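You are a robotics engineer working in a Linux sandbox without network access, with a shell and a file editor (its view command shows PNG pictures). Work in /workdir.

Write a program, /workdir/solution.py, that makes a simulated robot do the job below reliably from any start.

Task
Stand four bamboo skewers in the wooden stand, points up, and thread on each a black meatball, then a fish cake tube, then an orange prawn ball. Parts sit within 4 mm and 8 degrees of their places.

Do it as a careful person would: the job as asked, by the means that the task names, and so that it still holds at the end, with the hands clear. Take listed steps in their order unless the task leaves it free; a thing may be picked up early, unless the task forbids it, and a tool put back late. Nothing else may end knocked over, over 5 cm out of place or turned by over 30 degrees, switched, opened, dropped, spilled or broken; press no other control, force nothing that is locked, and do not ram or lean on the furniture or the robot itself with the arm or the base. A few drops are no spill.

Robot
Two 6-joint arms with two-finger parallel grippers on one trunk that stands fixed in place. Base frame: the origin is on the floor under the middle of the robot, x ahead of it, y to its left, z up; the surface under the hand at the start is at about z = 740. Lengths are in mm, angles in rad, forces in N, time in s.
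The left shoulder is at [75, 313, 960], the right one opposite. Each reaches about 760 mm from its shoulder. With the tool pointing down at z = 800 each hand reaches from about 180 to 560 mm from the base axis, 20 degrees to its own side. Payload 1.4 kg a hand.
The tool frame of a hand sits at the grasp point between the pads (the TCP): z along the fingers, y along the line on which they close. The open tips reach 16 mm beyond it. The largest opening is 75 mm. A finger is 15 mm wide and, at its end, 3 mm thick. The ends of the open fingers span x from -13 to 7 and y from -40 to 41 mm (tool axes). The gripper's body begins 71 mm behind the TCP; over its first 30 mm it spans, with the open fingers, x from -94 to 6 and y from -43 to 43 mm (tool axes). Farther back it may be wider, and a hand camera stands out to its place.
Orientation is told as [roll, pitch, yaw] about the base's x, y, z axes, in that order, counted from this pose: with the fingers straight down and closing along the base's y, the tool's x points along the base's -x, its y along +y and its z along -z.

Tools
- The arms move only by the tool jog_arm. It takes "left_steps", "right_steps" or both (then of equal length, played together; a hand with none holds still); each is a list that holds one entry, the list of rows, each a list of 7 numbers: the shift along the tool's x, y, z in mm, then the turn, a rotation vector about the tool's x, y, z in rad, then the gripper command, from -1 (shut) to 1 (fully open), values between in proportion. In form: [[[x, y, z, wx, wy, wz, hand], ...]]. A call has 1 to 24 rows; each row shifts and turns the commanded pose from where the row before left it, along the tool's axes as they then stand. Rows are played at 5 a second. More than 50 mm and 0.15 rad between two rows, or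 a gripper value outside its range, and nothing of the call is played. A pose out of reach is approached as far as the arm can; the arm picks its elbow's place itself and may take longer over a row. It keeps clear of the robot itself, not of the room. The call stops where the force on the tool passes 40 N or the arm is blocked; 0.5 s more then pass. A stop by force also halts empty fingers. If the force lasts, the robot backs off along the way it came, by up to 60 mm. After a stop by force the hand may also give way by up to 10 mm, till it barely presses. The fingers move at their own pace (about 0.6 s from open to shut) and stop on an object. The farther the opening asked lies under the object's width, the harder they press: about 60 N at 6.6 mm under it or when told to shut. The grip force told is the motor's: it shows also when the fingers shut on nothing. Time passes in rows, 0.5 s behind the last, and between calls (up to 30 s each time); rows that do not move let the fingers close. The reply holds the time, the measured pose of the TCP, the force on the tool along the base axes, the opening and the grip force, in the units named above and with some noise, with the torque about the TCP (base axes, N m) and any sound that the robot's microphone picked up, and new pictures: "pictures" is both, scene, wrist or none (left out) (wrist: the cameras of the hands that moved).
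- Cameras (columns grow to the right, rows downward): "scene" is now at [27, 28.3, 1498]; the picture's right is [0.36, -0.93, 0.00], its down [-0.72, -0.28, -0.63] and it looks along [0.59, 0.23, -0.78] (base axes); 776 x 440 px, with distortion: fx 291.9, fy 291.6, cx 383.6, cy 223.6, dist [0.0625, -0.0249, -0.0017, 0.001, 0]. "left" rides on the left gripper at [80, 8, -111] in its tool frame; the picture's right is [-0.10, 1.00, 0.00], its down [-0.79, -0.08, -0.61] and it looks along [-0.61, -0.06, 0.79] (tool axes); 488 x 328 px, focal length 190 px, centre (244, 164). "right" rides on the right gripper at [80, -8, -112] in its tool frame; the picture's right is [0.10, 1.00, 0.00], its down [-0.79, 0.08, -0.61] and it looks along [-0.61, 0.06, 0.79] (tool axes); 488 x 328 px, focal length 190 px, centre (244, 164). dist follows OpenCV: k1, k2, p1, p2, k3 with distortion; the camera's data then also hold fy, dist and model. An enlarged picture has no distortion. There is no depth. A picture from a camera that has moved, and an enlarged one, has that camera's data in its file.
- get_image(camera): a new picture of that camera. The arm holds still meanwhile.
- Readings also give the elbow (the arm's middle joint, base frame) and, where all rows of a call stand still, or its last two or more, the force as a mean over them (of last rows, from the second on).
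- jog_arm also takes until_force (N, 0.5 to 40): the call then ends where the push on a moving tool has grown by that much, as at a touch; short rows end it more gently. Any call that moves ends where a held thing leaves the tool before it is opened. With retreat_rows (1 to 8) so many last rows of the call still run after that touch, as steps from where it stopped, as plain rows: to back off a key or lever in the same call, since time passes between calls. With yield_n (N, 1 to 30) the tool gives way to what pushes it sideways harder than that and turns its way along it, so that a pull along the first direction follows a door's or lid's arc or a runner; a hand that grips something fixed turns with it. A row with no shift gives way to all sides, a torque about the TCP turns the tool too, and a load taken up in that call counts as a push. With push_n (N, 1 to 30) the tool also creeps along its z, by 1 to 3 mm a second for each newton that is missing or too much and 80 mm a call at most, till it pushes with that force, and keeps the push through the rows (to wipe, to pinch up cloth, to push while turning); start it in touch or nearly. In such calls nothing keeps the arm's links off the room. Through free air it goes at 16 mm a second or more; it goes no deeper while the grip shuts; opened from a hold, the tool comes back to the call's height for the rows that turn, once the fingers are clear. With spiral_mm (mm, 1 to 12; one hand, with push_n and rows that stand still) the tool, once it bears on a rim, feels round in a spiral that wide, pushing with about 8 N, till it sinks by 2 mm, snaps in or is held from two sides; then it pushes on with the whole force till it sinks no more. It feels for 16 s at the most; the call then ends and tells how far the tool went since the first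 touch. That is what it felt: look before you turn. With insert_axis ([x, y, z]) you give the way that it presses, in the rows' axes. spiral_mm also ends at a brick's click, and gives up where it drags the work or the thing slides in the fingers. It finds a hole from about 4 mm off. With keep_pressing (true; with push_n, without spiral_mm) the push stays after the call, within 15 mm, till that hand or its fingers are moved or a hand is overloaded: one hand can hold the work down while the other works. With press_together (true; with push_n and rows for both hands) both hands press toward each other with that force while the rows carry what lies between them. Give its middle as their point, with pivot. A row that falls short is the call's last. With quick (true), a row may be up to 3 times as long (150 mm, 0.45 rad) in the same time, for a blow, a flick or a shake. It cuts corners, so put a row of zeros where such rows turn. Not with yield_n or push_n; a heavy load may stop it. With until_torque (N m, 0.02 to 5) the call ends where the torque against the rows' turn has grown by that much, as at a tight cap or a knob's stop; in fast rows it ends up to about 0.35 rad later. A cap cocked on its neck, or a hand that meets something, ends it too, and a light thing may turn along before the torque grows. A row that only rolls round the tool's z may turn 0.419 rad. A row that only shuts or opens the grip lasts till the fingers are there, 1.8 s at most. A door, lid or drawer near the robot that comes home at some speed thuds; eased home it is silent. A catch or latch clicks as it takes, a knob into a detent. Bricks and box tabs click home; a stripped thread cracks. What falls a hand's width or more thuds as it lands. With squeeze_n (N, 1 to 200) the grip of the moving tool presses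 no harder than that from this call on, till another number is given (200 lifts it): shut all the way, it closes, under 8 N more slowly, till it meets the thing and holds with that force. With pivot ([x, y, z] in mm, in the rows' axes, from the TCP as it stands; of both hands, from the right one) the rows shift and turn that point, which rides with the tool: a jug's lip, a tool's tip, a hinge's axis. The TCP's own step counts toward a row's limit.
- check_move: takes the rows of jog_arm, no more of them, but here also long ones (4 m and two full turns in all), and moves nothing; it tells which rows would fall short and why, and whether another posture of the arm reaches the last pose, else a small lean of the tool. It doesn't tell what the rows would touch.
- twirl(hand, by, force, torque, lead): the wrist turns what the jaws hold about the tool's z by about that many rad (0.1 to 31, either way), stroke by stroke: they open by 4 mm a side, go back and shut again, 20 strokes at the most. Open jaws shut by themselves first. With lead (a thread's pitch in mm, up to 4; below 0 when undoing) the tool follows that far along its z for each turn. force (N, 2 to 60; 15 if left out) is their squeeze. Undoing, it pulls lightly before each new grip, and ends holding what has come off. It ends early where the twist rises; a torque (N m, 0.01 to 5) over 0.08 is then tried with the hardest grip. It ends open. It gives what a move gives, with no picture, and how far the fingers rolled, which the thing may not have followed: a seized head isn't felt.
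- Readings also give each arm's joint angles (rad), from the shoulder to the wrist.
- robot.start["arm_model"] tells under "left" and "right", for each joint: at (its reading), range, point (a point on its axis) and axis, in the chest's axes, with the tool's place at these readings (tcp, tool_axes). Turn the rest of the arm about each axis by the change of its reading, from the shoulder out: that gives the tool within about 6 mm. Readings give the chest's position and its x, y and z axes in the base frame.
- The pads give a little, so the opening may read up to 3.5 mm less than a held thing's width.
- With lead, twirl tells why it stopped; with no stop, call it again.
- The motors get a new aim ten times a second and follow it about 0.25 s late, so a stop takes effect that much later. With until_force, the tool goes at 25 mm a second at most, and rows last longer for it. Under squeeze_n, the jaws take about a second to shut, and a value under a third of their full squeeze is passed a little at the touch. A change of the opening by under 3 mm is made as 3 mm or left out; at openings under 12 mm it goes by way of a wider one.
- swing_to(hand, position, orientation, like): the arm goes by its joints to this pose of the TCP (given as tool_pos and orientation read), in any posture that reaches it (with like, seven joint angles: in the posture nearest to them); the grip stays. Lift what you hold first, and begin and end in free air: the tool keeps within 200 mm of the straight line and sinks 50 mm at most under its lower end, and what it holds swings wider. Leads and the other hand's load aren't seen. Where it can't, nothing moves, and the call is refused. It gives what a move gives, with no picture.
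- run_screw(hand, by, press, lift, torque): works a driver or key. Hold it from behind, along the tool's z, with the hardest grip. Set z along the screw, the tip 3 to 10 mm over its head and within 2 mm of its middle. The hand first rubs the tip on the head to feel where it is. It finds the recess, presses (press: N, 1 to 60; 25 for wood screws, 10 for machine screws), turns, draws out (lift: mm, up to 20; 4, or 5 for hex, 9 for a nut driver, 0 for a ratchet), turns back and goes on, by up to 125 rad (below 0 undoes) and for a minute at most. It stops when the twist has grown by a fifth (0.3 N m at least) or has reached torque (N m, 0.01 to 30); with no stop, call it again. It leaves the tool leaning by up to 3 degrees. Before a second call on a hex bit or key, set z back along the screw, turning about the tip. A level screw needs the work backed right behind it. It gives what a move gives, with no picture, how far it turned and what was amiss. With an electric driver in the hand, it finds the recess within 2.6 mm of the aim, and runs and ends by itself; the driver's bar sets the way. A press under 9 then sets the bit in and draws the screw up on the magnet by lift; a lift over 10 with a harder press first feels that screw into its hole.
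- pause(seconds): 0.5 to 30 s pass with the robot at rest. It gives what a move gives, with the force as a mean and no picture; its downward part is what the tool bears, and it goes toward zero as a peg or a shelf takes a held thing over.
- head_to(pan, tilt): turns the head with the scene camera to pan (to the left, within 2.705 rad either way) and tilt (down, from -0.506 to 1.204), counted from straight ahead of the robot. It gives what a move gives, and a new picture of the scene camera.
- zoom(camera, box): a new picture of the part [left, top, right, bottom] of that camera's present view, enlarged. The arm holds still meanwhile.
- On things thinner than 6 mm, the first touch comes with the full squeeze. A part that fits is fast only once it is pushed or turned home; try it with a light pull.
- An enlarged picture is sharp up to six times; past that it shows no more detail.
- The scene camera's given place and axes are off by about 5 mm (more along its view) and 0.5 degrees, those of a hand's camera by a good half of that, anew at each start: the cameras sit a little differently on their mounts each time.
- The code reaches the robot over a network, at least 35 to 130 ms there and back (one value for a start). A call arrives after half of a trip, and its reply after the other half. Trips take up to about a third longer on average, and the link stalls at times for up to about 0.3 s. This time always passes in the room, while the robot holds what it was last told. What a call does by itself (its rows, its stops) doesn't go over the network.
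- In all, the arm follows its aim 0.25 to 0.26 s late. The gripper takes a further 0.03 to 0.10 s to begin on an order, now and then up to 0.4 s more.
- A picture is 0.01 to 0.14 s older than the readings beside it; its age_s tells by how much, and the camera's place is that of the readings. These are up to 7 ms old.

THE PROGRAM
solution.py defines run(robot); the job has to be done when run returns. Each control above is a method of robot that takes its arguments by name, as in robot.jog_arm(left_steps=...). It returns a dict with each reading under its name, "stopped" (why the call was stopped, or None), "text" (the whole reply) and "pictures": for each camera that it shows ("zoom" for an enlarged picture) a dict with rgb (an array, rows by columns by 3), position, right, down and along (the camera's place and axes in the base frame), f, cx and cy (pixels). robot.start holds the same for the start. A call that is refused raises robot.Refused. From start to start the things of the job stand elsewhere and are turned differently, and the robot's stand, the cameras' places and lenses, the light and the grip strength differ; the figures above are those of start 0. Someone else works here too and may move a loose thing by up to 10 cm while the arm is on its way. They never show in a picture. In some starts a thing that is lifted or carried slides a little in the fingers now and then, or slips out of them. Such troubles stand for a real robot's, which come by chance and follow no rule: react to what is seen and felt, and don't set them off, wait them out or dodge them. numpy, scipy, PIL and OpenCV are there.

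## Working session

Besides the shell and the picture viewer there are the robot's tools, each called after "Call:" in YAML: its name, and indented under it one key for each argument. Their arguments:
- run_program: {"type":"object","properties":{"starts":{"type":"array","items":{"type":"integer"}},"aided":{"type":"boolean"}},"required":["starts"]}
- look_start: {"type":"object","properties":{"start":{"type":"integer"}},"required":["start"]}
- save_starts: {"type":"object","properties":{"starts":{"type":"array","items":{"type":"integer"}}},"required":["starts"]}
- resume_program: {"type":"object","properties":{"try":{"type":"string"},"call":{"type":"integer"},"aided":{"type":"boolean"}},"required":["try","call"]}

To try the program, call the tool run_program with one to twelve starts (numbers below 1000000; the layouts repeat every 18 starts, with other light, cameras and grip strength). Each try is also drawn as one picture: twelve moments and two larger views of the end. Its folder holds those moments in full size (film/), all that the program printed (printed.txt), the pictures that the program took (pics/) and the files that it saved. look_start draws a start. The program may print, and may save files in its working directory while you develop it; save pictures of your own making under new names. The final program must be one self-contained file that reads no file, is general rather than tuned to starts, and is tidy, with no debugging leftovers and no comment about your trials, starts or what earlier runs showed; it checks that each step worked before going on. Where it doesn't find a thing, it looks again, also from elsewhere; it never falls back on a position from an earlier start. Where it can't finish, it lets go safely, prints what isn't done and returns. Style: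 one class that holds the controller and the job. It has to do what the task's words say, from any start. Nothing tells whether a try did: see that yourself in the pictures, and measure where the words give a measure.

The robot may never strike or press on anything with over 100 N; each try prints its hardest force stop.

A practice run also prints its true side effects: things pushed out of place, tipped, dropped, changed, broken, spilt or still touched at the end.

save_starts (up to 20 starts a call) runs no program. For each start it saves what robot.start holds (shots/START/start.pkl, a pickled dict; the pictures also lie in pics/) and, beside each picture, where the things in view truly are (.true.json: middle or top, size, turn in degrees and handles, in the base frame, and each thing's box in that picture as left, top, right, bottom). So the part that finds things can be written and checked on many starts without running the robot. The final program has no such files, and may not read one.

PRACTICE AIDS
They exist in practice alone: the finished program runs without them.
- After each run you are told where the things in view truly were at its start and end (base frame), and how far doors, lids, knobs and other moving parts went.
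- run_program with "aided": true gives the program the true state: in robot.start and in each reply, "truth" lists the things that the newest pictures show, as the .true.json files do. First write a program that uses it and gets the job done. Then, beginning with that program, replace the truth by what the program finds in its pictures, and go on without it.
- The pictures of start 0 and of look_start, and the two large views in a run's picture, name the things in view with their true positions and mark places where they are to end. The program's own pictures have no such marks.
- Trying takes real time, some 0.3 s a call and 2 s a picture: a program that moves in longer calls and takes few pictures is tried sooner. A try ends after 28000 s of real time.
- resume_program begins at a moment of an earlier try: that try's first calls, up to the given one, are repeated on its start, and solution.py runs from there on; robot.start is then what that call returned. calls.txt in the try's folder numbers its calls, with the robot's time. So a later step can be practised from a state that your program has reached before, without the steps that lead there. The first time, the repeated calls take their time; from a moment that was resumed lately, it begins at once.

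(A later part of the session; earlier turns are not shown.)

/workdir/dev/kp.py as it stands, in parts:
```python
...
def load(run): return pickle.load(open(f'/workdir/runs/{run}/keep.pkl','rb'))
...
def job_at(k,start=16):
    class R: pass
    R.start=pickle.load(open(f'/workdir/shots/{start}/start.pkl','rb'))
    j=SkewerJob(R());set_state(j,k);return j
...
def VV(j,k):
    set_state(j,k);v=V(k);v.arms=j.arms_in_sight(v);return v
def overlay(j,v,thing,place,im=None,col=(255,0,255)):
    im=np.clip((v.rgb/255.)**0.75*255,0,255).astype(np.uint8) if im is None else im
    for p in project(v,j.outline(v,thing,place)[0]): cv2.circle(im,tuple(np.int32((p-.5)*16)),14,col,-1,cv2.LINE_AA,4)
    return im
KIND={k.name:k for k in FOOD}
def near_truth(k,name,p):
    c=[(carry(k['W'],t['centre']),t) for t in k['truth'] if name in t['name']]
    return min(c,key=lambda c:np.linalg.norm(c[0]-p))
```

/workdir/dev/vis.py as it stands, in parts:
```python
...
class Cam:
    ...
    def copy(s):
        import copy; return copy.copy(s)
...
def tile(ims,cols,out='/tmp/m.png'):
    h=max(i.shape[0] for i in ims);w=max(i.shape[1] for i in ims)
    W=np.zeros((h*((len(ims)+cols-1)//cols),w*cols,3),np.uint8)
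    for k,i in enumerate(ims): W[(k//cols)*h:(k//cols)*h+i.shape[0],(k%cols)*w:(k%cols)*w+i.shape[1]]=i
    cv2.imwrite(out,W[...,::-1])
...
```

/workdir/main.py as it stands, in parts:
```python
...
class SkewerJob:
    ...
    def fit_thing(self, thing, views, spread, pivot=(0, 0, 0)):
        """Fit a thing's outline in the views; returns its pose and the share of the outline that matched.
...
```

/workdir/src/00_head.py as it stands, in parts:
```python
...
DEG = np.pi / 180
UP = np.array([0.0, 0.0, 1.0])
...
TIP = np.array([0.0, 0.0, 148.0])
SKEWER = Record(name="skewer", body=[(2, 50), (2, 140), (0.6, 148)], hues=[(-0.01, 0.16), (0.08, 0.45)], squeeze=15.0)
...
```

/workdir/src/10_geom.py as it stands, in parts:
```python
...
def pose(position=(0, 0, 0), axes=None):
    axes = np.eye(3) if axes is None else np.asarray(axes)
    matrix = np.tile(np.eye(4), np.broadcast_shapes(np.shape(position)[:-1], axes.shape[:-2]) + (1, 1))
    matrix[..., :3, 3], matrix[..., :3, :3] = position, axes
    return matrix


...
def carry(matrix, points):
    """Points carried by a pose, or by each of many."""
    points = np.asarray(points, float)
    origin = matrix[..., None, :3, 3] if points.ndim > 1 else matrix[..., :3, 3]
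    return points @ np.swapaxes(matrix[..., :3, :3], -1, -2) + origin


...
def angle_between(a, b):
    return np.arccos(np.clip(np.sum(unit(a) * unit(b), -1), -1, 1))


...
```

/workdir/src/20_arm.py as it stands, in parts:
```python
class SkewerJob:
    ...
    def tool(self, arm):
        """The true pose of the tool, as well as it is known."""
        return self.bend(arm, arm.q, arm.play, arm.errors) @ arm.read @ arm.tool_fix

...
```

```bash
cd /workdir && cat src/30_see.py
```

```text
    # ------------------------------------------------------------------ pictures

    @staticmethod
    def view_of(picture):
        axes = turn(turn_vector(np.transpose([picture["right"], picture["down"], picture["along"]])))
        return Record(rgb=np.asarray(picture["rgb"], np.float32), pose=pose(picture["position"], axes), f=picture["f"],
                      centre=np.array([picture["cx"], picture["cy"]], float), white=np.ones(3))

    def enlarge(self, camera, whole, middle, half_width):
        """An enlarged picture about a pixel of the camera's whole view."""
        size = np.array(whole.rgb.shape[1::-1], float)
        half = size * min(half_width / size[0], 0.5)
        middle = np.clip(middle, half, size - half)
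        box = [int(round(v)) for v in (*(middle - half), *(middle + half))]
        return self.view_of(self.robot.zoom(camera=camera, box=box)["pictures"]["zoom"])

    def scene_view(self, point, half_width):
        """The scene camera's picture of so many mm to each side of a point."""
        whole = with_pose(self.scene, self.scene.pose @ self.scene_fix)
        distance = np.linalg.norm(point - whole.pose[:3, 3])
        view = self.enlarge("scene", whole, project(whole, point), whole.f * half_width / distance)
        view.pose = view.pose @ self.scene_fix
        view.white, view.arms = self.scene.white, self.arms_in_sight(view)
        return view

    def as_hand_view(self, arm, view):
        view.read = arm.read @ arm.mount
        view.pose = self.bend(arm, arm.q, arm.play, arm.errors) @ view.read
        view.arms = self.arms_in_sight(view)
        return view

    def arms_in_sight(self, view):
        """Spheres for what the arms now cover of a view."""
        found = []
        for arm in self.arms:
            middles, radii = self.arm_spheres(arm, self.tool(arm)[None], arm.q[None], arm.width, loaded=False)
            found.append(spheres(middles[0], radii + (1.0 if arm.calibrated else 5.0)))
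        found = np.vstack(found)
        return found[np.linalg.norm(found[:, :3] - view.pose[:3, 3], axis=1) > found[:, 3] + 8]

    def covered(self, view, points, but=None):
        """Which points the arms, the skewers or the food hide in a view."""
        balls = [view.arms] + [self.placed_spheres(thing) for thing in self.skewers + self.parts if thing is not but]
        return hidden_by_spheres(np.vstack(balls), view.pose[:3, 3], points)

    def look(self, arm):
        """Take the hand camera's whole picture and learn from it where the hand is."""
        self.play_rows(arm, [], 1, pictures="wrist")
        arm.whole = self.as_hand_view(arm, self.view_of(self.reply["pictures"][arm.name]))
        return self.locate_hand(arm, arm.whole)

    def look_closely(self, arm, point, half_width):
        """The hand camera's picture of so many mm to each side of a point."""
        whole = with_pose(arm.whole, self.tool(arm) @ inverse(arm.tool_fix) @ arm.mount)
        depth = (point - whole.pose[:3, 3]) @ whole.pose[:3, 2]
        view = self.enlarge(arm.name, whole, project(whole, point), max(whole.f * half_width / depth, 40))
        view.white = arm.whole.white
        return self.as_hand_view(arm, view)

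    def fixture_edges(self, view, step=4.0):
        """Edge points of stand, holder and board that the view shows, with normals to the brighter side."""
        eye, groups = view.pose[:3, 3], []
        stand = box_outline(STAND, carry(inverse(self.stand), eye), step)
        holder = box_outline(HOLDER, carry(inverse(self.holder), eye), step)
        board_eye = carry(inverse(self.board), eye)
        sides = [2] + [1] * int(board_eye[1] > BOARD[0, 1] + 40) + [3] * int(board_eye[1] < BOARD[1, 1] - 40)
        for body, place, outline, sign in ((0, self.stand, stand, 1), (0, self.stand, rim_outline(LABEL, range(4), step), -1),
                                           (1, self.holder, holder, 1), (2, self.board, rim_outline(BOARD, sides, 2 * step), -1)):
            points = carry(place, outline[0])
            pixels, normals = picture_normals(view, points, outline[1] @ place[:3, :3].T, outline[2] @ place[:3, :3].T)
            seen = in_picture(view, pixels, 3) & ((points - eye) @ view.pose[:3, 2] > 20)
            grown = np.array([[-3.0], [3.0]])
            if body > 0:
                seen &= ~hidden_by_box(STAND + grown, self.stand, eye, points)
            if body > 1:
                seen &= ~hidden_by_box(HOLDER + grown, self.holder, eye, points)
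            seen &= ~self.covered(view, points)
            groups.append((points[seen], pixels[seen], sign * normals[seen], np.full(seen.sum(), body)))
        return [np.concatenate(column) for column in zip(*groups)]

    def match_fixtures(self, view, reach):
        """Fixture edge points, where the picture shows them, normals, bodies, and the share found."""
        points, pixels, normals, bodies = self.fixture_edges(view)
        light = view.rgb[..., 1:].mean(-1)
        light = blurred((light / max(np.median(light), 1.0)) ** 1.5, 0.7)
        found, height = find_steps(light, pixels, normals, reach)
        good = height > 0.035
        return points[good], found[good], normals[good], bodies[good], len(points)

    def rough_hand_pose(self, view, spread):
        """Search for the camera pose that lays the stand and holder on their colours."""
        red, yellow = hues(blurred(view.rgb, 1.0) / view.white)
        free = blurred(view.rgb[..., 0], 1.0) > 0.3 * np.percentile(view.rgb[..., 0], 80)
        brown = blurred(np.where((red > 0.08) & (yellow > 0.04), 1.0, -1.0 * free), 1.5)
        green = blurred(np.where(red < -0.1, 1.0, -1.0 * free), 1.5)
        top = np.mgrid[-41:42:8, -112:113:8, 788:789].reshape(3, -1).T
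        around = box_outline(STAND + [[-4], [4]], carry(inverse(self.stand), view.pose[:3, 3]), 6)[0]
        marks = [(brown, 1.0, carry(self.stand, top[box_distance(LABEL, top) > 3])),
                 (brown, -1.0, carry(self.stand, around)),
                 (brown, -0.3, carry(self.stand, spaced(np.array([-34, -48, 788]), [-34, 48, 788], 6))),
                 (green, 0.4, carry(self.holder, np.mgrid[-12:13:8, -76:77:8, 780:781].reshape(3, -1).T))]

        def score(step):
            moved = with_pose(view, nudged(view.pose, step))
            return sum(weight * np.mean(sample(image, pixels) * in_picture(view, pixels))
                       for image, weight, pixels in ((i, w, project(moved, p)) for i, w, p in marks))

        mean, covariance = np.zeros(6), spread @ spread.T
        for _ in range(14):
            steps = self.random.multivariate_normal(mean, covariance, 120)
            best = steps[np.argsort([-score(step) for step in steps])[:18]]
            covariance = 0.7 * (best - mean).T @ (best - mean) / len(best) + 0.3 * covariance
            mean = best.mean(0)
        return mean

    def locate_hand(self, arm, view):
        """Match the fixtures in a hand picture and update the arm's errors. Returns whether it matched."""
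        prior = view.pose
        slope = np.stack([difference(self.bend(arm, arm.q, arm.play, arm.errors + 0.01 * step) @ view.read, prior)
                          for step in np.diag(ERROR_SPREAD)], 1) / (0.01 * ERROR_SPREAD)
        expected = slope @ arm.covariance @ slope.T + np.diag([0.1, 0.1, 0.1, 0.0004, 0.0004, 0.0004]) ** 2
        spread = np.linalg.cholesky(expected)
        doubt = view.f * np.sqrt(np.trace(expected[3:, 3:]) + np.trace(expected[:3, :3]) / 250 ** 2)
        view.white = self.white_of(view)
        step = self.rough_hand_pose(view, spread) if doubt > 2.5 else np.zeros(6)
        for reach in (5, 3, 2, 1.5) if doubt > 1.2 else (3, 2, 1.5):
            points, found, normals, _, total = self.match_fixtures(with_pose(view, nudged(prior, step)), reach)
            if len(points) < 30:
                return False
            noise = 0.2 * np.sqrt(max(len(points) / 40, 1))

            def errors(x, start=step):
                return np.sum((project(with_pose(view, nudged(prior, start + x)), points) - found) * normals, -1) / noise

            scale = reach / 5 / noise
            step = step + robust_fit(errors, 3 * spread, scale)[0]
        near = np.abs(errors(0, step)) * noise < 0.6
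        points, found, normals = points[near], found[near], normals[near]
        if len(points) < max(30, 0.45 * total):
            return False
        step, left = robust_fit(lambda x: errors(x, 0), spread, 1e3)
        if step @ np.linalg.solve(expected, step) > 60:
            return False
        gain = arm.covariance @ slope.T @ np.linalg.inv(expected)
        arm.errors = arm.errors + gain @ step
        arm.covariance = arm.covariance - gain @ (expected - left) @ gain.T
        view.pose = self.bend(arm, arm.q, arm.play, arm.errors) @ view.read
        self.carry_load(arm)
        return True

    def find_fingertips(self, arm):
        """Where the hand truly sits before its camera, from the open fingers' tips, or None."""
        view = self.look_closely(arm, self.tool(arm)[:3, 3], 58)
        own = with_pose(view, arm.mount)
        light = blurred(view.rgb[..., 1], 0.7)
        tips = (FINGERTIP + [0, arm.width / 2, 0]) * [[1, -1, 1], [1, 1, 1]]
        ray = rays(own, np.stack(np.indices(light.shape)[::-1], -1) + 0.5)
        on_back = arm.mount[:3, 3] + ray * (FINGERTIP[0] - arm.mount[0, 3]) / ray[..., :1]
        found = []
        for tip in tips:
            near = (np.abs(on_back - tip) < [1, 14, 22]).all(-1)
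            dark, bright = np.percentile(light[near], [3, 70])
            labels = cv2.connectedComponents((near & (light < (dark + bright) / 2)).astype(np.uint8))[1]
            counts = np.bincount(labels[near & (on_back[..., 2] < tip[2] - 18)], minlength=2)
            finger = labels == 1 + counts[1:].argmax()
            end = finger & (on_back[..., 2] > on_back[finger, 2].max(initial=0) - 3)
            if bright < 2 * dark or not end.any() or not 1.5 < np.ptp(on_back[end, 1]) < 5:
                return None
            found.append(np.argwhere(end).mean(0)[::-1] + 0.5)
        base = pose(FINGERTIP * [1, 0, 1])

        def errors(x):
            return (project(own, carry(nudged(base, x) @ inverse(base), tips)) - found).ravel() / 0.3

        step = robust_fit(errors, np.diag(MOUNT_SPREAD), 1e3)[0]
        return nudged(base, step) @ inverse(base) if np.abs(step / MOUNT_SPREAD).max() < 4 else None

    @staticmethod
    def white_of(view):
        """The colour cast of a picture, from its brighter and nearly grey pixels."""
        pixels = blurred(view.rgb, 1.5)[::3, ::3].reshape(-1, 3)
        red, yellow = hues(pixels)
        grey = pixels[(np.abs(red) < 0.09) & (np.abs(yellow) < 0.13) & (pixels[:, 1] > np.percentile(pixels[:, 1], 50))]
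        colour = np.median((grey + 1) / (grey[:, 1:2] + 1), 0) if len(grey) else np.ones(3)
        return colour

    # ------------------------------------------------------------------ the fixtures

    def find_block(self, view, mask, box):
        """The flat pose of the patch in the mask that best has this box's size, or None."""
        mask = cv2.morphologyEx(mask.astype(np.uint8), cv2.MORPH_OPEN, np.ones((3, 3)))
        size, best = box[1] - box[0], None
        for contour in cv2.findContours(mask, cv2.RETR_EXTERNAL, cv2.CHAIN_APPROX_NONE)[0]:
            pixels = contour[:, 0] + 0.5
            if len(pixels) < 30 or rays(view, pixels)[:, 2].max() > -0.3:
                continue
            ground = at_height(view, pixels, box[:, 2].mean())
            middle, sides, angle = cv2.minAreaRect(ground[:, :2].astype(np.float32))
            yaw = angle * DEG + (np.pi / 2 if sides[0] > sides[1] else 0)
            sight = np.r_[middle, box[:, 2].mean()] - view.pose[:3, 3]
            depth = size[0] + size[2] * abs(sight[0] / sight[2])
            misfit = abs(max(sides) / size[1] - 1) + abs(min(sides) / depth - 1)
            if misfit < 0.5 and (best is None or misfit < best[0]):
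                best = misfit, flat_pose(*middle, (yaw + np.pi / 2) % np.pi - np.pi / 2)

    def fit_fixtures(self, views, reaches, camera_spread):
        """Fit the scene camera's pose and the places of stand, holder and board to their edges."""
        spread = np.diag(np.r_[camera_spread, [20, 20, 0.1] * 3])
        for reach in reaches:
            matches = [self.match_fixtures(view, reach) for view in views]
            places = [self.stand, self.holder, self.board]
            total = difference(self.scene_fix, np.eye(4))

            def moved(x):
                return [nudged(place, np.r_[x[k:k + 2], 0, 0, 0, x[k + 2]]) for place, k in zip(places, (6, 9, 12))]

            def errors(x):
                changes = np.array([new @ inverse(old) for new, old in zip(moved(x), places)])
                rows = []
                for view, (points, found, normals, bodies, _) in zip(views, matches):
                    points = (changes[bodies, :3, :3] @ points[..., None])[..., 0] + changes[bodies, :3, 3]
                    seen = project(with_pose(view, view.pose @ nudged(np.eye(4), x[:6])), points)
                    rows.append(np.sum((seen - found) * normals, -1) / 0.8)
                return np.r_[np.concatenate(rows), np.repeat((total + x[:6]) / SCENE_SPREAD / 5, 25)]

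            x = robust_fit(errors, spread, reach / 4)[0]
            self.stand, self.holder, self.board = moved(x)
            self.scene_fix = self.scene_fix @ nudged(np.eye(4), x[:6])
            for view in views:
                view.pose = view.pose @ nudged(np.eye(4), x[:6])
        return np.sum(np.abs(errors(x)[:-150]) < 1) / sum(match[4] for match in matches)

    def find_fixtures(self):
        for pan, tilt in ((0.0, 0.95), (0.3, 0.9), (-0.3, 0.9), (0.0, 0.7)):
            self.scene = self.view_of(self.robot.head_to(pan=pan, tilt=tilt)["pictures"]["scene"])
            self.scene_fix = np.eye(4)
            view = self.scene_view(at_height(self.scene, self.scene.centre, BOARD_Z), 600)
            view.white = self.scene.white = self.white_of(view)
            red, yellow = hues(blurred(view.rgb, 1.0) / view.white)
            self.stand = self.find_block(view, (red > 0.08) & (yellow > 0.04), STAND)
            self.holder = self.find_block(view, red < -0.1, HOLDER)
            if self.stand is None or self.holder is None:
                continue
            self.board = self.holder @ pose(BOARD_FROM_HOLDER)
            self.fit_fixtures([view], (6, 4, 2), SCENE_SPREAD)
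            self.board = self.holder @ pose(BOARD_FROM_HOLDER)
            self.fit_fixtures([view], (8, 4, 2), SCENE_SPREAD)
            views = [view, self.scene_view(carry(self.stand, [0, 0, 780]), 170),
                     self.scene_view(carry(self.holder, [0, 0, 800]), 170)]
            if self.fit_fixtures(views, (5, 3, 2, 2), SCENE_SPREAD) > 0.6:
                return
        raise RuntimeError("the stand and the skewer holder were not found")
```

```bash
cd /workdir && cat dev/p2.py dev/kp.py; cat /tmp/t12.py; cat dev/vis.py | head -80
```

```text
import pickle, copy, traceback
np.set_printoptions(precision=2, suppress=True, linewidth=200)
KEEP = []
def keep(j, tag, view=None, **extra):
    st = {a.name: dict(q=a.q.copy(), read=a.read.copy(), tool=j.tool(a), width=a.width, mount=a.mount, errors=a.errors.copy(), play=a.play.copy(), fix=a.tool_fix) for a in j.arms}
    v = None if view is None else {k: (x.astype(np.uint8) if k == 'rgb' else x) for k, x in vars(view).items()}
    KEEP.append(dict(tag=tag, view=v, arms=st, stand=j.stand, holder=j.holder, board=j.board, truth=j.robot.truth, W=getattr(j, 'W', None), **extra))
class Spy:
    def __init__(s, r): s.r = r; s.start = r.start; s.truth = []
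    def __getattr__(s, n):
        def f(**k):
            out = getattr(s.r, n)(**k)
            if out.get('truth') and out.get('pictures'): s.truth = out['truth']
            return out
        return f
def aim(p, h, t): return pose(p, tool_axes(h * DEG, t * DEG))
def show(j, arm, T, tag):
    e = difference(j.tool(arm), T)
    print(tag, arm.name, 'err', e[:3], e[3:] / DEG, 'F', j.reply[arm.name + '_wrist_force'], 't', j.reply['clock'], j.reply['stopped'], 'w', arm.width, j.reply[arm.name + '_finger_force'])
def look(j, arm, tag):
    a = j.tool(arm); ok = j.look(arm); e = difference(j.tool(arm), a)
    print('   look', tag, ok, e[:3], e[3:] / DEG); keep(j, tag, arm.whole); return ok
def close(j, arm, p, w, tag, **k):
    v = j.look_closely(arm, np.array(p, float), w); keep(j, tag, v, hand=arm.name, point=np.array(p), **k); return v
def true(j, name, near):
    c = [t for t in j.robot.truth if name in t['name']]
    t = min(c, key=lambda t: np.linalg.norm(carry(j.W, t['centre']) - near))
    p = carry(j.W, t['centre']); print('      truth', name, p - near, t['tilt'], t['yaw'], t['centre'])
    return p
def settle(j, arm, point, goal, allowed):
    c = j.reply['clock']; r = j.settle(arm, point, goal, allowed); print('   settle %.2f in %.1fs' % (r, j.reply['clock'] - c), carry(j.tool(arm), point) - goal)
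def run(robot):
    j = SkewerJob(Spy(robot))
    try: probe(j)
    except Exception: traceback.print_exc()
    finally: pickle.dump(KEEP, open('keep.pkl', 'wb'))
def probe(j):
    L, R = j.left, j.right
    for a in j.arms: j.travel(a, aim([250, 470 * a.side, 1000], 28 * a.side, 0))
    j.find_fixtures()
    S = j.stand[:3, 3]
    v = j.scene_view(S + [50, 0, 750], 480); keep(j, 'wide', v)
    T = j.robot.truth
    y0 = max(t['centre'][1] for t in T if 'skewer' in t['name'] and 'bamboo' in t['name']) + 180
    j.W = j.stand @ inverse(flat_pose(477, y0, 0))
    for t in T:
        for k in KINDS:
            if k.name in t['name']:
                j.parts.append(Record(kind=k, pose=pose(carry(j.W, t['centre'])), tilt=t['tilt']))
                keep(j, 'scenepart', j.scene_view(j.parts[-1].pose[:3, 3], 100), point=j.parts[-1].pose[:3, 3])
    j.skewers = [Record(kind=None, pose=j.holder @ pose([0, y, FOOT_Z])) for y in HOLDER_SLOTS]
    watch = {}
    for a in j.arms:
        h0 = bearing(S - a.points[0]) / DEG
        for dh, t, back, z in ((0, 15, 110, 960), (0, 40, 130, 900), (-20 * a.side, 25, 90, 900), (25 * a.side, 30, 90, 890), (0, 48, 70, 880), (0, 10, 100, 870)):
            h = h0 + dh
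            j.travel(a, aim([S[0] - back * np.cos(h * DEG), S[1] - back * np.sin(h * DEG), z], h, t))
            look(j, a, 'cal')
            f = j.find_fingertips(a); print('   tips', None if f is None else difference(f, np.eye(4))[:3])
            if f is not None: fix = f
        a.tool_fix = fix; a.blur = 1.5
        h = -55 * a.side
        watch[a.name] = aim([S[0] - 265 * np.cos(h * DEG), S[1] - 265 * np.sin(h * DEG), 985], h, 45)
        j.travel(a, watch[a.name]); look(j, a, 'watch')
    arm, obs = R, L
    for sk, y in list(zip(j.skewers, STAND_SLOTS))[:4]:
        slot = j.stand @ pose([0, y, FOOT_Z]); g = np.array([0, 0, 88.0])
        opts = [(h, t) for t in range(30, 56, 5) for h in range(-10, 51, 5)]
        def visits(h, t):
            A = tool_axes(h * DEG, t * DEG); fwd = turn(UP * h * DEG)[:, 0]
            p, q = carry(sk.pose, g), carry(slot, g)
            return [gripping(x, A) for x in (p - 45 * fwd, p, p + 42 * UP, q + 42 * UP, q, q - 40 * fwd)]
        sc = j.rate(arm, [visits(*o) for o in opts], 16, j.things(sk)); h, t = opts[int(sc.argmax())]; V = visits(h, t)
        print('SKEWER', h, t, sc.max())
        j.set_opening(arm, 16); j.travel(arm, V[0]); show(j, arm, V[0], 'pre'); look(j, arm, 'skpre')
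        close(j, arm, carry(sk.pose, [0, 0, 60]), 75, 'skprez', thing=sk.pose)
        j.glide(arm, V[1]); show(j, arm, V[1], 'at'); look(j, arm, 'skat')
        settle(j, arm, GRASP, carry(sk.pose, g), (2, 0.35, 2))
        close(j, arm, carry(sk.pose, [0, 0, 70]), 60, 'skatz', thing=sk.pose)
        j.set_opening(arm, 0, squeeze_n=SKEWER_SQUEEZE); show(j, arm, V[1], 'shut')
        arm.load, arm.hold = sk, inverse(j.tool(arm)) @ sk.pose
        close(j, arm, carry(sk.pose, [0, 0, 70]), 60, 'skshutz', thing=sk.pose); true(j, 'bamboo', carry(sk.pose, [0, 0, 74]))
        j.glide(arm, V[2], 7); show(j, arm, V[2], 'lifted')
        hover = shifted(slot, 38 * UP) @ inverse(arm.hold)
        j.travel(arm, shifted(hover, 15 * UP)); j.glide(arm, hover, 7); show(j, arm, hover, 'hover'); look(j, arm, 'skhover'); look(j, obs, 'obs')
        P = j.tool(arm) @ arm.hold
        close(j, arm, carry(P, [0, 0, 35]), 75, 'skhoverz', thing=P); close(j, obs, carry(P, [0, 0, 35]), 90, 'skobsz', thing=P)
        c = true(j, 'bamboo', carry(P, [0, 0, 74]))
        settle(j, arm, arm.hold[:3, 3], slot[:3, 3] + 38 * UP, (0.7, 0.7, 2.5))
        for z in (27, 15, 3):
            Tz = shifted(slot, z * UP) @ inverse(arm.hold); j.glide(arm, Tz, 4); show(j, arm, Tz, 'down'); print('      foot', (j.tool(arm) @ arm.hold)[:3, 3] - slot[:3, 3])
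        P = j.tool(arm) @ arm.hold
        close(j, obs, carry(P, [0, 0, 55]), 90, 'skinz', thing=P); true(j, 'bamboo', carry(slot, [0, 0, 74]))
        j.set_opening(arm, 16); arm.load = None; sk.pose = slot
        j.glide(arm, V[5]); look(j, arm, 'skdone'); close(j, arm, carry(slot, [0, 0, 75]), 95, 'skdonez', thing=slot); close(j, obs, carry(slot, [0, 0, 85]), 110, 'skdoneobs', thing=slot)
        sk.mid = true(j, 'bamboo', carry(slot, [0, 0, 74]))
    j.travel(R, watch['right']); look(j, R, 'watch')
    keep(j, 'sceneskewers', j.scene_view(S + 850 * UP, 130))
    for kind in KINDS:
        arm = R if kind is PRAWN else L; obs = j.other(arm)
        j.travel(obs, shifted(watch[obs.name], UP)); look(j, obs, 'watch')
        todo = [p for p in j.parts if p.kind is kind and p.tilt < 5]
        for sk in j.skewers[:2]:
            tip = carry(sk.pose, [0, 0, 148]); best = None
            for part in todo:
                c = part.pose[:3, 3]
                for t in range(20, 56, 5):
                    hs = bearing(c - arm.points[0]) + np.arange(-60, 61, 12) * DEG; ht = bearing(tip - arm.points[0]) + np.arange(-48, 49, 12) * DEG
                    A = [[gripping(c + d, tool_axes(h, t * DEG)) for d in (0 * UP, 45 * UP - 15 * turn(UP * h)[:, 0])] for h in hs]
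                    B = [[gripping(tip + d * UP, tool_axes(h, t * DEG)) for d in (35, -40)] for h in ht]
                    a = j.rate(arm, A, 39, j.things(part), c[2] - 12); b = j.rate(arm, B, 35, j.things(part, sk))
                    if min(a.max(), b.max()) > 0 and (best is None or a.max() + b.max() > best[0]): best = a.max() + b.max(), part, A[a.argmax()], B[b.argmax()], t, hs[a.argmax()] / DEG, ht[b.argmax()] / DEG
                if best: break
            if best is None: print('none'); continue
            _, part, A, B = best[:4]; todo = [p for p in todo if p is not part]; c = part.pose[:3, 3].copy(); print('PART', kind.name, c, best[0], best[4:])
            j.set_opening(arm, 39); j.travel(arm, A[1]); show(j, arm, A[1], 'pre'); look(j, arm, 'pre'); close(j, arm, c, 30, 'prez', kind=kind.name)
            j.glide(arm, A[0]); show(j, arm, A[0], 'at'); look(j, arm, 'at'); settle(j, arm, GRASP, c, (1.2, 0.4, 1.2)); close(j, arm, c, 30, 'atz', kind=kind.name)
            j.set_opening(arm, 0, squeeze_n=FOOD_SQUEEZE); show(j, arm, A[0], 'shut'); close(j, arm, c, 30, 'shutz', kind=kind.name); true(j, kind.name, c)
            arm.load, arm.hold = part, inverse(j.tool(arm)) @ part.pose
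            j.glide(arm, A[1]); show(j, arm, A[1], 'lifted')
            tip = 2 * sk.mid - sk.pose[:3, 3]; tip[2] = 908
            H = lambda d: pose(tip + d * UP - B[0][:3, :3] @ arm.hold[:3, 3], B[0][:3, :3])
            j.travel(arm, H(38)); j.glide(arm, H(24), 7); show(j, arm, H(24), 'hover'); look(j, arm, 'hover'); look(j, obs, 'obs')
            P = (j.tool(arm) @ arm.hold)[:3, 3]
            close(j, arm, P - 20 * UP, 52, 'hoverz', kind=kind.name, centre=P, thing=sk.pose); close(j, obs, P - 20 * UP, 60, 'obsz', kind=kind.name, centre=P, thing=sk.pose)
            true(j, kind.name, P)
            settle(j, arm, arm.hold[:3, 3], tip + 22 * UP, (0.7, 0.7, 2.5))
            for d in (10, -2, -18, -34 if kind is PRAWN else -42):
                j.glide(arm, H(d), 4); show(j, arm, H(d), 'down'); print('      part', (j.tool(arm) @ arm.hold)[:3, 3] - tip)
            P = (j.tool(arm) @ arm.hold)[:3, 3]
            close(j, arm, P, 52, 'onz', kind=kind.name, centre=P, thing=sk.pose); true(j, kind.name, P)
            j.set_opening(arm, 35); arm.load = None; part.pose = sk.pose @ pose([0, 0, SHOULDER + kind.seat])
            j.glide(arm, H(25)); close(j, obs, carry(sk.pose, [0, 0, 85]), 110, 'doneobs', thing=sk.pose, kind=kind.name); true(j, kind.name, part.pose[:3, 3])
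            sk.mid = true(j, 'bamboo', carry(sk.pose, [0, 0, 74]))
    j.travel(R, watch['right'])
    keep(j, 'sceneend', j.scene_view(S + 850 * UP, 130))
import sys; sys.path.insert(0,'/workdir'); sys.path.insert(0,'/workdir/dev')
from main import *
import pickle,time
from vis import tile
np.set_printoptions(precision=2,suppress=True,linewidth=220)
def load(run): return pickle.load(open(f'/workdir/runs/{run}/keep.pkl','rb'))
def V(k):
    v=Record(**k['view']);v.rgb=v.rgb.astype(np.float32);return v
def up(im,g=0.75): return np.ascontiguousarray(np.clip((im[::-1,::-1]/255.)**g*255,0,255).astype(np.uint8))
def job_at(k,start=16):
    class R: pass
    R.start=pickle.load(open(f'/workdir/shots/{start}/start.pkl','rb'))
    j=SkewerJob(R());set_state(j,k);return j
def set_state(j,k):
    for a in j.arms:
        s=k['arms'][a.name];a.q=s['q'];a.read=s['read'];a.errors=s['errors'];a.play=s['play'];a.mount=s['mount'];a.tool_fix=s['fix'];a.width=s['width'];a.calibrated=True
    j.stand,j.holder,j.board=k['stand'],k['holder'],k['board']
def VV(j,k):
    set_state(j,k);v=V(k);v.arms=j.arms_in_sight(v);return v
def overlay(j,v,thing,place,im=None,col=(255,0,255)):
    im=np.clip((v.rgb/255.)**0.75*255,0,255).astype(np.uint8) if im is None else im
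    for p in project(v,j.outline(v,thing,place)[0]): cv2.circle(im,tuple(np.int32((p-.5)*16)),14,col,-1,cv2.LINE_AA,4)
    return im
KIND={k.name:k for k in FOOD}
def near_truth(k,name,p):
    c=[(carry(k['W'],t['centre']),t) for t in k['truth'] if name in t['name']]
    return min(c,key=lambda c:np.linalg.norm(c[0]-p))
exec(open('/workdir/dev/kp.py').read())
K=load('008_start16');j=job_at(K[1]);ims=[]
rng=np.random.default_rng(1)
for i,k in enumerate(K):
    if k['tag']=='prez':
        kind=KIND[k['kind']];k2=[x for x in K[i:] if x['tag']=='atz'][0]
        vs=[VV(j,k),VV(j,k2)];c=k['point']
        for n in range(3):
            th=Record(kind=kind,pose=pose(c+rng.normal(0,[1.5,1.5,0.5])));j.parts=[th];t=time.time()
            P,sh=j.fit_thing(th,vs,np.diag([2,2,0.8,0,0,0])[:,:3]);print(kind.name,th.pose[:3,3]-c,P[:3,3]-c,round(sh,2),round(time.time()-t,2))
        if len(ims)<6 and i%2==0 or kind is TUBE and len(ims)<8: ims+=[overlay(j,v,th,P)[::-1,::-1] for v in vs]
for k in K:
    if k['tag']=='scenepart':
        v=VV(j,k);c=k['point'];kind=KIND[near_truth(k,'',c)[1]['name'].replace('pierced ','')]
        th=Record(kind=kind,pose=pose(c+rng.normal(0,[2,2,0])));j.parts=[th]
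        P,sh=j.fit_thing(th,[v],np.diag([3,3,0.8,0,0,0])[:,:2]);print('scene',kind.name,P[:3,3]-c,round(sh,2))
tile(ims,4)
import numpy as np, cv2
from scipy.spatial.transform import Rotation as Rot
from scipy.ndimage import map_coordinates
from scipy.optimize import least_squares
class Cam:
    def __init__(s,c):
        s.p=np.array(c['position'],float); s.R=Rot.from_matrix(np.array([c['right'],c['down'],c['along']]).T).as_matrix()
        s.f=c['f'];s.cx=c['cx'];s.cy=c['cy'];s.rgb=c['rgb']
    def copy(s):
        import copy; return copy.copy(s)
    def moved(s,x):
        c=s.copy(); c.p=s.p+x[:3]; c.R=Rot.from_rotvec(x[3:6]).as_matrix()@s.R; return c
    def proj(s,P):
        d=(np.asarray(P,float)-s.p)@s.R
        z=np.where(d[...,2]>1,d[...,2],np.nan)
        return np.stack([s.cx+s.f*d[...,0]/z,s.cy+s.f*d[...,1]/z],-1)
    def ray(s,uv):
        uv=np.asarray(uv,float)
        d=np.stack([(uv[...,0]-s.cx)/s.f,(uv[...,1]-s.cy)/s.f,np.ones(uv.shape[:-1])],-1)@s.R.T
        return d/np.linalg.norm(d,axis=-1,keepdims=True)
    def onz(s,uv,z):
        d=s.ray(uv); return s.p+d*((z-s.p[2])/d[...,2])[...,None]
def rect(x0,x1,y0,y1,z):
    P=np.array([[x0,y0,z],[x1,y0,z],[x1,y1,z],[x0,y1,z]],float)
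    return [(P[i],P[(i+1)%4]) for i in range(4)]
def draw(c,segs,img=None,sc=1,col=(255,0,255)):
    if img is None: img=cv2.resize(c.rgb,None,fx=sc,fy=sc,interpolation=cv2.INTER_CUBIC)
    for a,b in segs:
        uv=c.proj(np.linspace(a,b,12)); uv=uv[np.isfinite(uv[:,0])&(np.abs(uv).max(1)<3000)]
        if len(uv)>1: cv2.polylines(img,[np.int32((uv*sc-0.5)*16)],False,col,1,cv2.LINE_AA,4)
    return img
def tile(ims,cols,out='/tmp/m.png'):
    h=max(i.shape[0] for i in ims);w=max(i.shape[1] for i in ims)
    W=np.zeros((h*((len(ims)+cols-1)//cols),w*cols,3),np.uint8)
    for k,i in enumerate(ims): W[(k//cols)*h:(k//cols)*h+i.shape[0],(k%cols)*w:(k%cols)*w+i.shape[1]]=i
    cv2.imwrite(out,W[...,::-1])
def samples(segs,n=None,step=6.0):
    P=[];D=[]
    for a,b in segs:
        L=np.linalg.norm(b-a); k=n or max(3,int(L/step))
        t=(np.arange(k)+0.5)/k
        P.append(a+(b-a)*t[:,None]); D.append(np.tile((b-a)/L,(k,1)))
    return np.vstack(P),np.vstack(D)
def profile(img,uv,nrm,ts):
    X=(uv[:,None,0]+nrm[:,None,0]*ts-0.5).astype(np.float32);Y=(uv[:,None,1]+nrm[:,None,1]*ts-0.5).astype(np.float32)
    if img.ndim==2: return map_coordinates(img,[Y,X],order=1,mode='nearest')
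    return np.stack([map_coordinates(img[...,k],[Y,X],order=1,mode='nearest') for k in range(img.shape[2])],-1)
def edge_pts(c,P,D,rng,img=None,sig=0.8,thr=4):
    """strongest colour edge within rng px of the projected samples"""
    img=cv2.GaussianBlur(c.rgb.astype(np.float32),(0,0),sig) if img is None else img
    uv=c.proj(P); t=c.proj(P+D*0.5)-uv; t/=np.linalg.norm(t,axis=1)[:,None]; n=np.c_[-t[:,1],t[:,0]]
    H,W=img.shape[:2]
    ok=np.isfinite(n[:,0])&(uv[:,0]>2)&(uv[:,0]<W-2)&(uv[:,1]>2)&(uv[:,1]<H-2)
    uv=np.nan_to_num(uv);n=np.nan_to_num(n)
    ts=np.arange(-rng-0.5,rng+0.51,0.25)
    pr=profile(img,uv,n,ts); g=pr[:,4:]-pr[:,:-4]; g=np.sqrt((g**2).sum(-1)) if g.ndim==3 else np.abs(g); tt=ts[2:-2]
    k=g.argmax(1); ok&=(k>0)&(k<len(tt)-1)&(g.max(1)>thr); k=np.clip(k,1,len(tt)-2); i=np.arange(len(k))
    w=np.clip(g-0.6*g.max(1)[:,None],0,None)*(np.abs(tt[None]-tt[k][:,None])<1.6)
    off=(w*tt).sum(1)/(w.sum(1)+1e-9)
    return uv+n*off[:,None],n,ok
def box_sil(c,lo,hi):
    lo=np.array(lo,float);hi=np.array(hi,float);out=[]
    for ax in range(3):
        a,b=[k for k in range(3) if k!=ax]
        for sa in (0,1):
            for sb in (0,1):
                fa=c.p[a]>hi[a] if sa else c.p[a]<lo[a]; fb=c.p[b]>hi[b] if sb else c.p[b]<lo[b]
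                if fa!=fb:
                    p=lo.copy();p[a]=[lo,hi][sa][a];p[b]=[lo,hi][sb][b];q=p.copy();q[ax]=hi[ax];out.append((p,q))
    return out
```

View /workdir/start0/pics/000_scene.png

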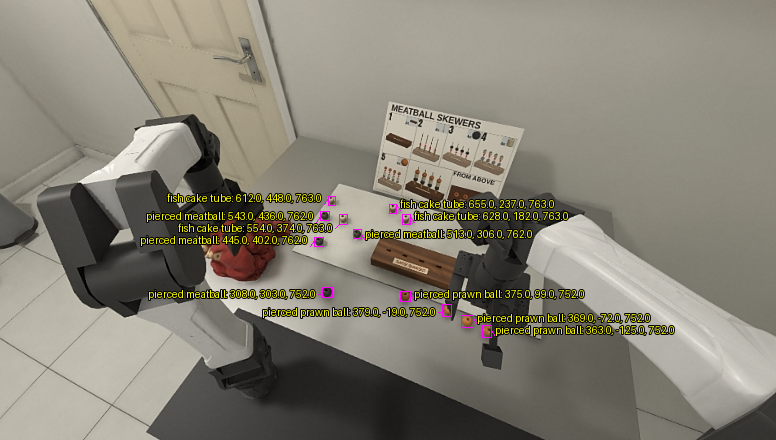

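```bash
cd /workdir && python3 /tmp/t12.py 2>&1 | head -40
```

```text
meatball [0.52 1.23 0.17] [ 0.11 -0.89  0.15] 0.77 0.05
meatball [-1.95  1.36  0.22] [-0.92 -0.19  0.16] 0.67 0.04
meatball [-0.81  0.87  0.18] [-0.16 -0.97  0.09] 0.74 0.04
meatball [0.44 0.04 0.27] [1.35 0.25 0.15] 0.56 0.04
meatball [-1.1  -0.24 -0.24] [ 1.06 -0.17  0.11] 0.73 0.04
meatball [ 0.9   0.06 -0.15] [1.68 0.27 0.03] 0.63 0.04
fish cake tube [-1.17 -0.39  0.  ] [-1.85  1.37  0.16] 0.91 0.04
fish cake tube [-0.41  1.94  0.5 ] [-1.78  1.37  0.18] 0.89 0.03
fish cake tube [-4.07 -2.83 -0.09] [-2.55  1.42  0.27] 0.87 0.03
fish cake tube [-0.63  0.32  0.11] [-0.34  1.8   0.14] 0.91 0.04
fish cake tube [ 3.18 -1.67 -0.19] [-0.17  1.27  0.03] 0.92 0.03
fish cake tube [3.06 0.97 0.33] [-0.33  1.78  0.14] 0.91 0.03
prawn ball [-0.77 -2.47  0.08] [ 0.05 -0.2   0.51] 0.84 0.04
prawn ball [ 0.16 -1.84 -0.34] [ 0.32 -0.2   0.46] 0.82 0.04
prawn ball [-0.11 -1.42 -0.05] [ 0.16 -0.2   0.49] 0.82 0.04
prawn ball [ 0.14  0.05 -0.25] [ 0.49  0.05 -0.02] 0.85 0.04
prawn ball [0.89 1.34 0.16] [0.34 0.03 0.12] 0.85 0.04
prawn ball [-1.23  1.1  -0.25] [0.33 0.03 0.11] 0.84 0.04
scene meatball [-0.15 -0.25  0.  ] 1.0
scene fish cake tube [0.08 0.02 0.  ] 0.79
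scene prawn ball [ 0.14 -0.19  0.  ] 1.0
scene meatball [0.32 0.19 0.  ] 1.0
scene fish cake tube [0.03 0.27 0.  ] 0.83
scene prawn ball [ 0.3  -0.24  0.  ] 1.0
scene meatball [0.44 0.32 0.  ] 1.0
scene fish cake tube [0.   0.12 0.  ] 0.76
scene prawn ball [-0.25  0.08  0.  ] 0.8
scene meatball [0.52 0.46 0.  ] 1.0
scene fish cake tube [ 0.19 -0.04  0.  ] 0.88
scene prawn ball [0.23 0.08 0.  ] 1.0
```

View /tmp/m.png

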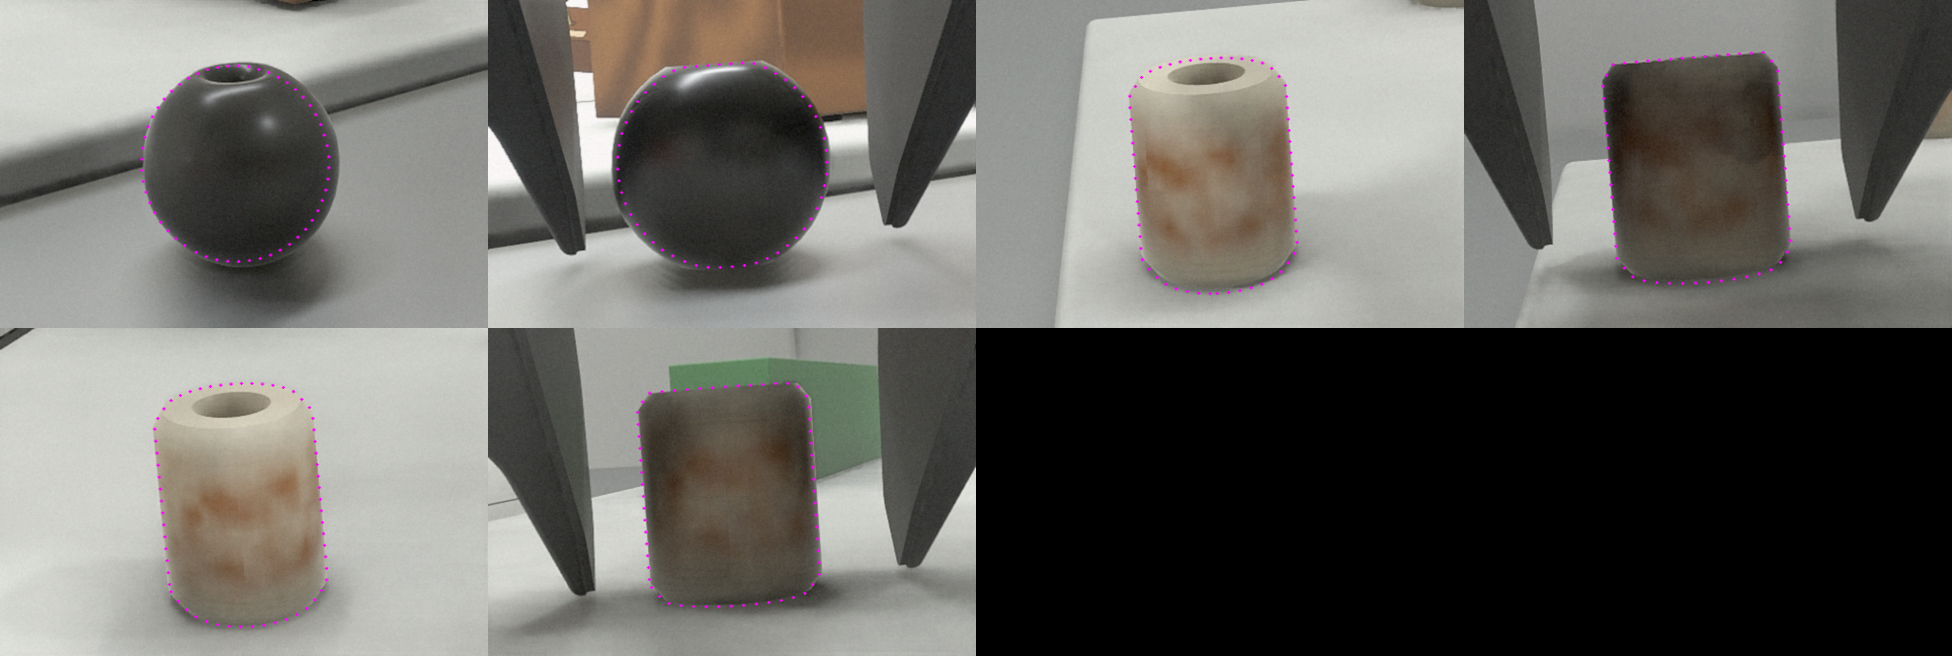

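```bash
cd /workdir && cat > /tmp/t13.py <<'EOF'
exec(open('/workdir/dev/kp.py').read())
ims=[]
for s in (0,9,13,17):
    d=pickle.load(open(f'/workdir/runs/006_start{s}/data.pkl','rb'))
    print(type(d),len(d),[ (p['rgb'].shape,round(p['f'])) for p in d[0]])
    ims.append(np.array(d[0][1]['rgb']))
print(d[2][:3])
tile(ims,2)
EOF
python3 /tmp/t13.py
```

```text
<class 'tuple'> 3 [((440, 776, 3), 292), ((443, 776, 3), 634), ((443, 776, 3), 1087), ((443, 776, 3), 1087)]
<class 'tuple'> 3 [((440, 776, 3), 342), ((443, 776, 3), 633), ((443, 776, 3), 1086), ((443, 776, 3), 1087)]
<class 'tuple'> 3 [((440, 776, 3), 283), ((443, 776, 3), 633), ((443, 776, 3), 1086), ((443, 776, 3), 1088)]
<class 'tuple'> 3 [((440, 776, 3), 300), ((443, 776, 3), 634), ((443, 776, 3), 1085), ((443, 776, 3), 1088)]
[{'name': 'bamboo skewer', 'centre': [662.0, -120.0, 834.0], 'size': [11.0, 4.0, 148.0], 'yaw': -90.0, 'tilt': 0, 'foot_top_z': [760.0, 908.0]}, {'name': 'pierced meatball', 'centre': [355.0, 296.0, 752.0], 'size': [27.0, 26.0, 25.0], 'yaw': 162.0, 'tilt': 0, 'foot_top_z': [740.0, 765.0]}, {'name': 'fish cake tube', 'centre': [641.0, -7.0, 763.0], 'size': [22.0, 21.0, 26.0], 'yaw': 0.0, 'tilt': 0, 'foot_top_z': [750.0, 776.0]}]
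```

View /tmp/m.png

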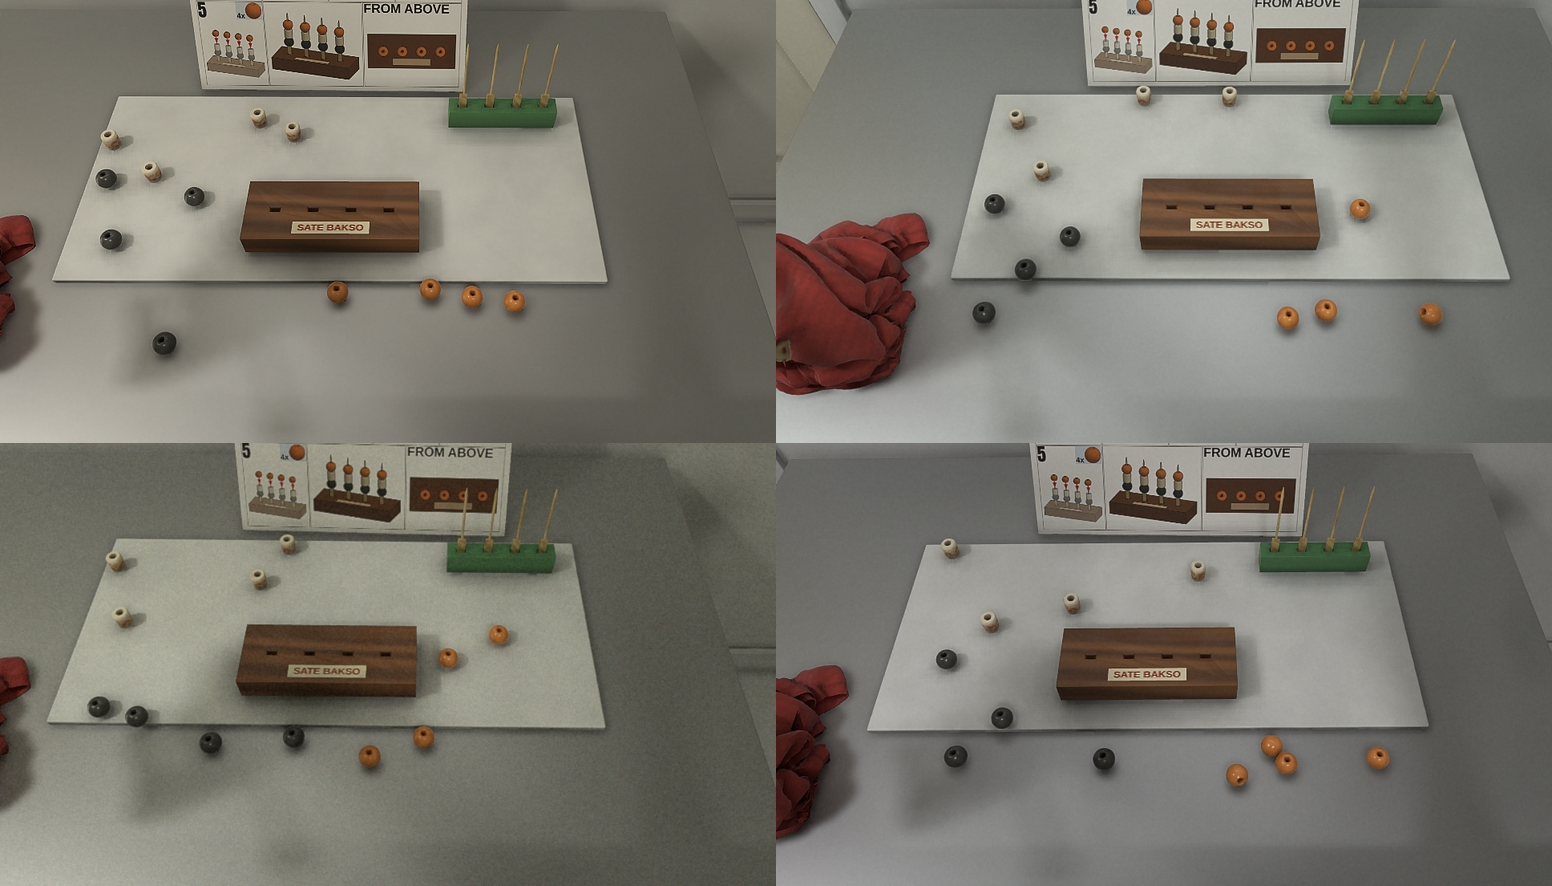

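```bash
cd /workdir && cat > /tmp/t14.py <<'EOF'
exec(open('/workdir/dev/kp.py').read())
K=load('008_start16');j=job_at(K[1]);ims=[]
rng=np.random.default_rng(1)
for i,k in enumerate(K):
    if k['tag']=='hoverz':
        kind=KIND[k['kind']];k2=K[i+1];assert k2['tag']=='obsz'
        vs=[VV(j,k),VV(j,k2)];arm=j.left if k['hand']=='left' else j.right
        part=Record(kind=kind,pose=pose(k['centre']+rng.normal(0,1.5,3)));sk=Record(kind=SKEWER,pose=k['thing'].copy());j.parts=[part];j.skewers=[sk]
        arm.load=part;A=j.tool(arm)[:3,:3]
        sp=np.zeros((6,4));sp[:3,:3]=A*[3,1,3];sp[3:,3]=A[:,1]*6*DEG
        P,sh=j.fit_thing(part,vs,sp);part.pose=P
        sp=np.diag([0.6,0.6,0.8,2*DEG,2*DEG,0])[:,:5]
        Q,sh2=j.fit_thing(sk,vs,sp,(0,0,12));sk.pose=Q
        tp,tt=near_truth(k2,kind.name,P[:3,3]);ts,t2=near_truth(k2,'bamboo',carry(Q,[0,0,74]))
        print(kind.name,'part',P[:3,3]-tp,'lean',round(angle_between(P[:3,2],UP)/DEG,1),tt['tilt'],round(sh,2),'| skewer mid',carry(Q,[0,0,74])-ts,round(angle_between(Q[:3,2],UP)/DEG,1),t2['tilt'],round(sh2,2),'| rel',P[:3,3]-carry(Q,TIP))
        ims+=[overlay(j,v,sk,Q,overlay(j,v,part,P),(0,255,0))[::-1,::-1] for v in vs]
        arm.load=None
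tile(ims,4)
EOF
python3 /tmp/t14.py
```

```text
meatball part [-0.11  0.03 -0.06] lean 0.2 2 0.94 | skewer mid [-0.55 -0.05 -1.76] 0.4 0 0.85 | rel [-1.    2.16 22.7 ]
meatball part [-0.31  0.13  1.09] lean 0.2 1 0.98 | skewer mid [-0.75  0.92 -1.64] 0.3 0 0.88 | rel [ 1.12 -1.61 24.73]
fish cake tube part [-0.29  0.14  0.5 ] lean 0.5 0 0.93 | skewer mid [-0.03  0.17 -1.92] 3.6 4 0.89 | rel [ 0.34  0.85 23.56]
fish cake tube part [0.13 0.35 0.51] lean 1.6 2 0.79 | skewer mid [-0.53  0.22 -1.92] 0.4 0 0.94 | rel [ 0.12  1.98 17.43]
prawn ball part [ 0.66 -0.52  0.3 ] lean 0.6 0 0.91 | skewer mid [-0.3  -0.29 -1.85] 3.8 4 0.99 | rel [ 5.89  0.12 29.32]
prawn ball part [-0.72 -0.47  0.25] lean 0.2 1 0.93 | skewer mid [-0.72 -0.35 -1.86] 0.3 0 0.78 | rel [ 1.69 -0.88 19.11]
```

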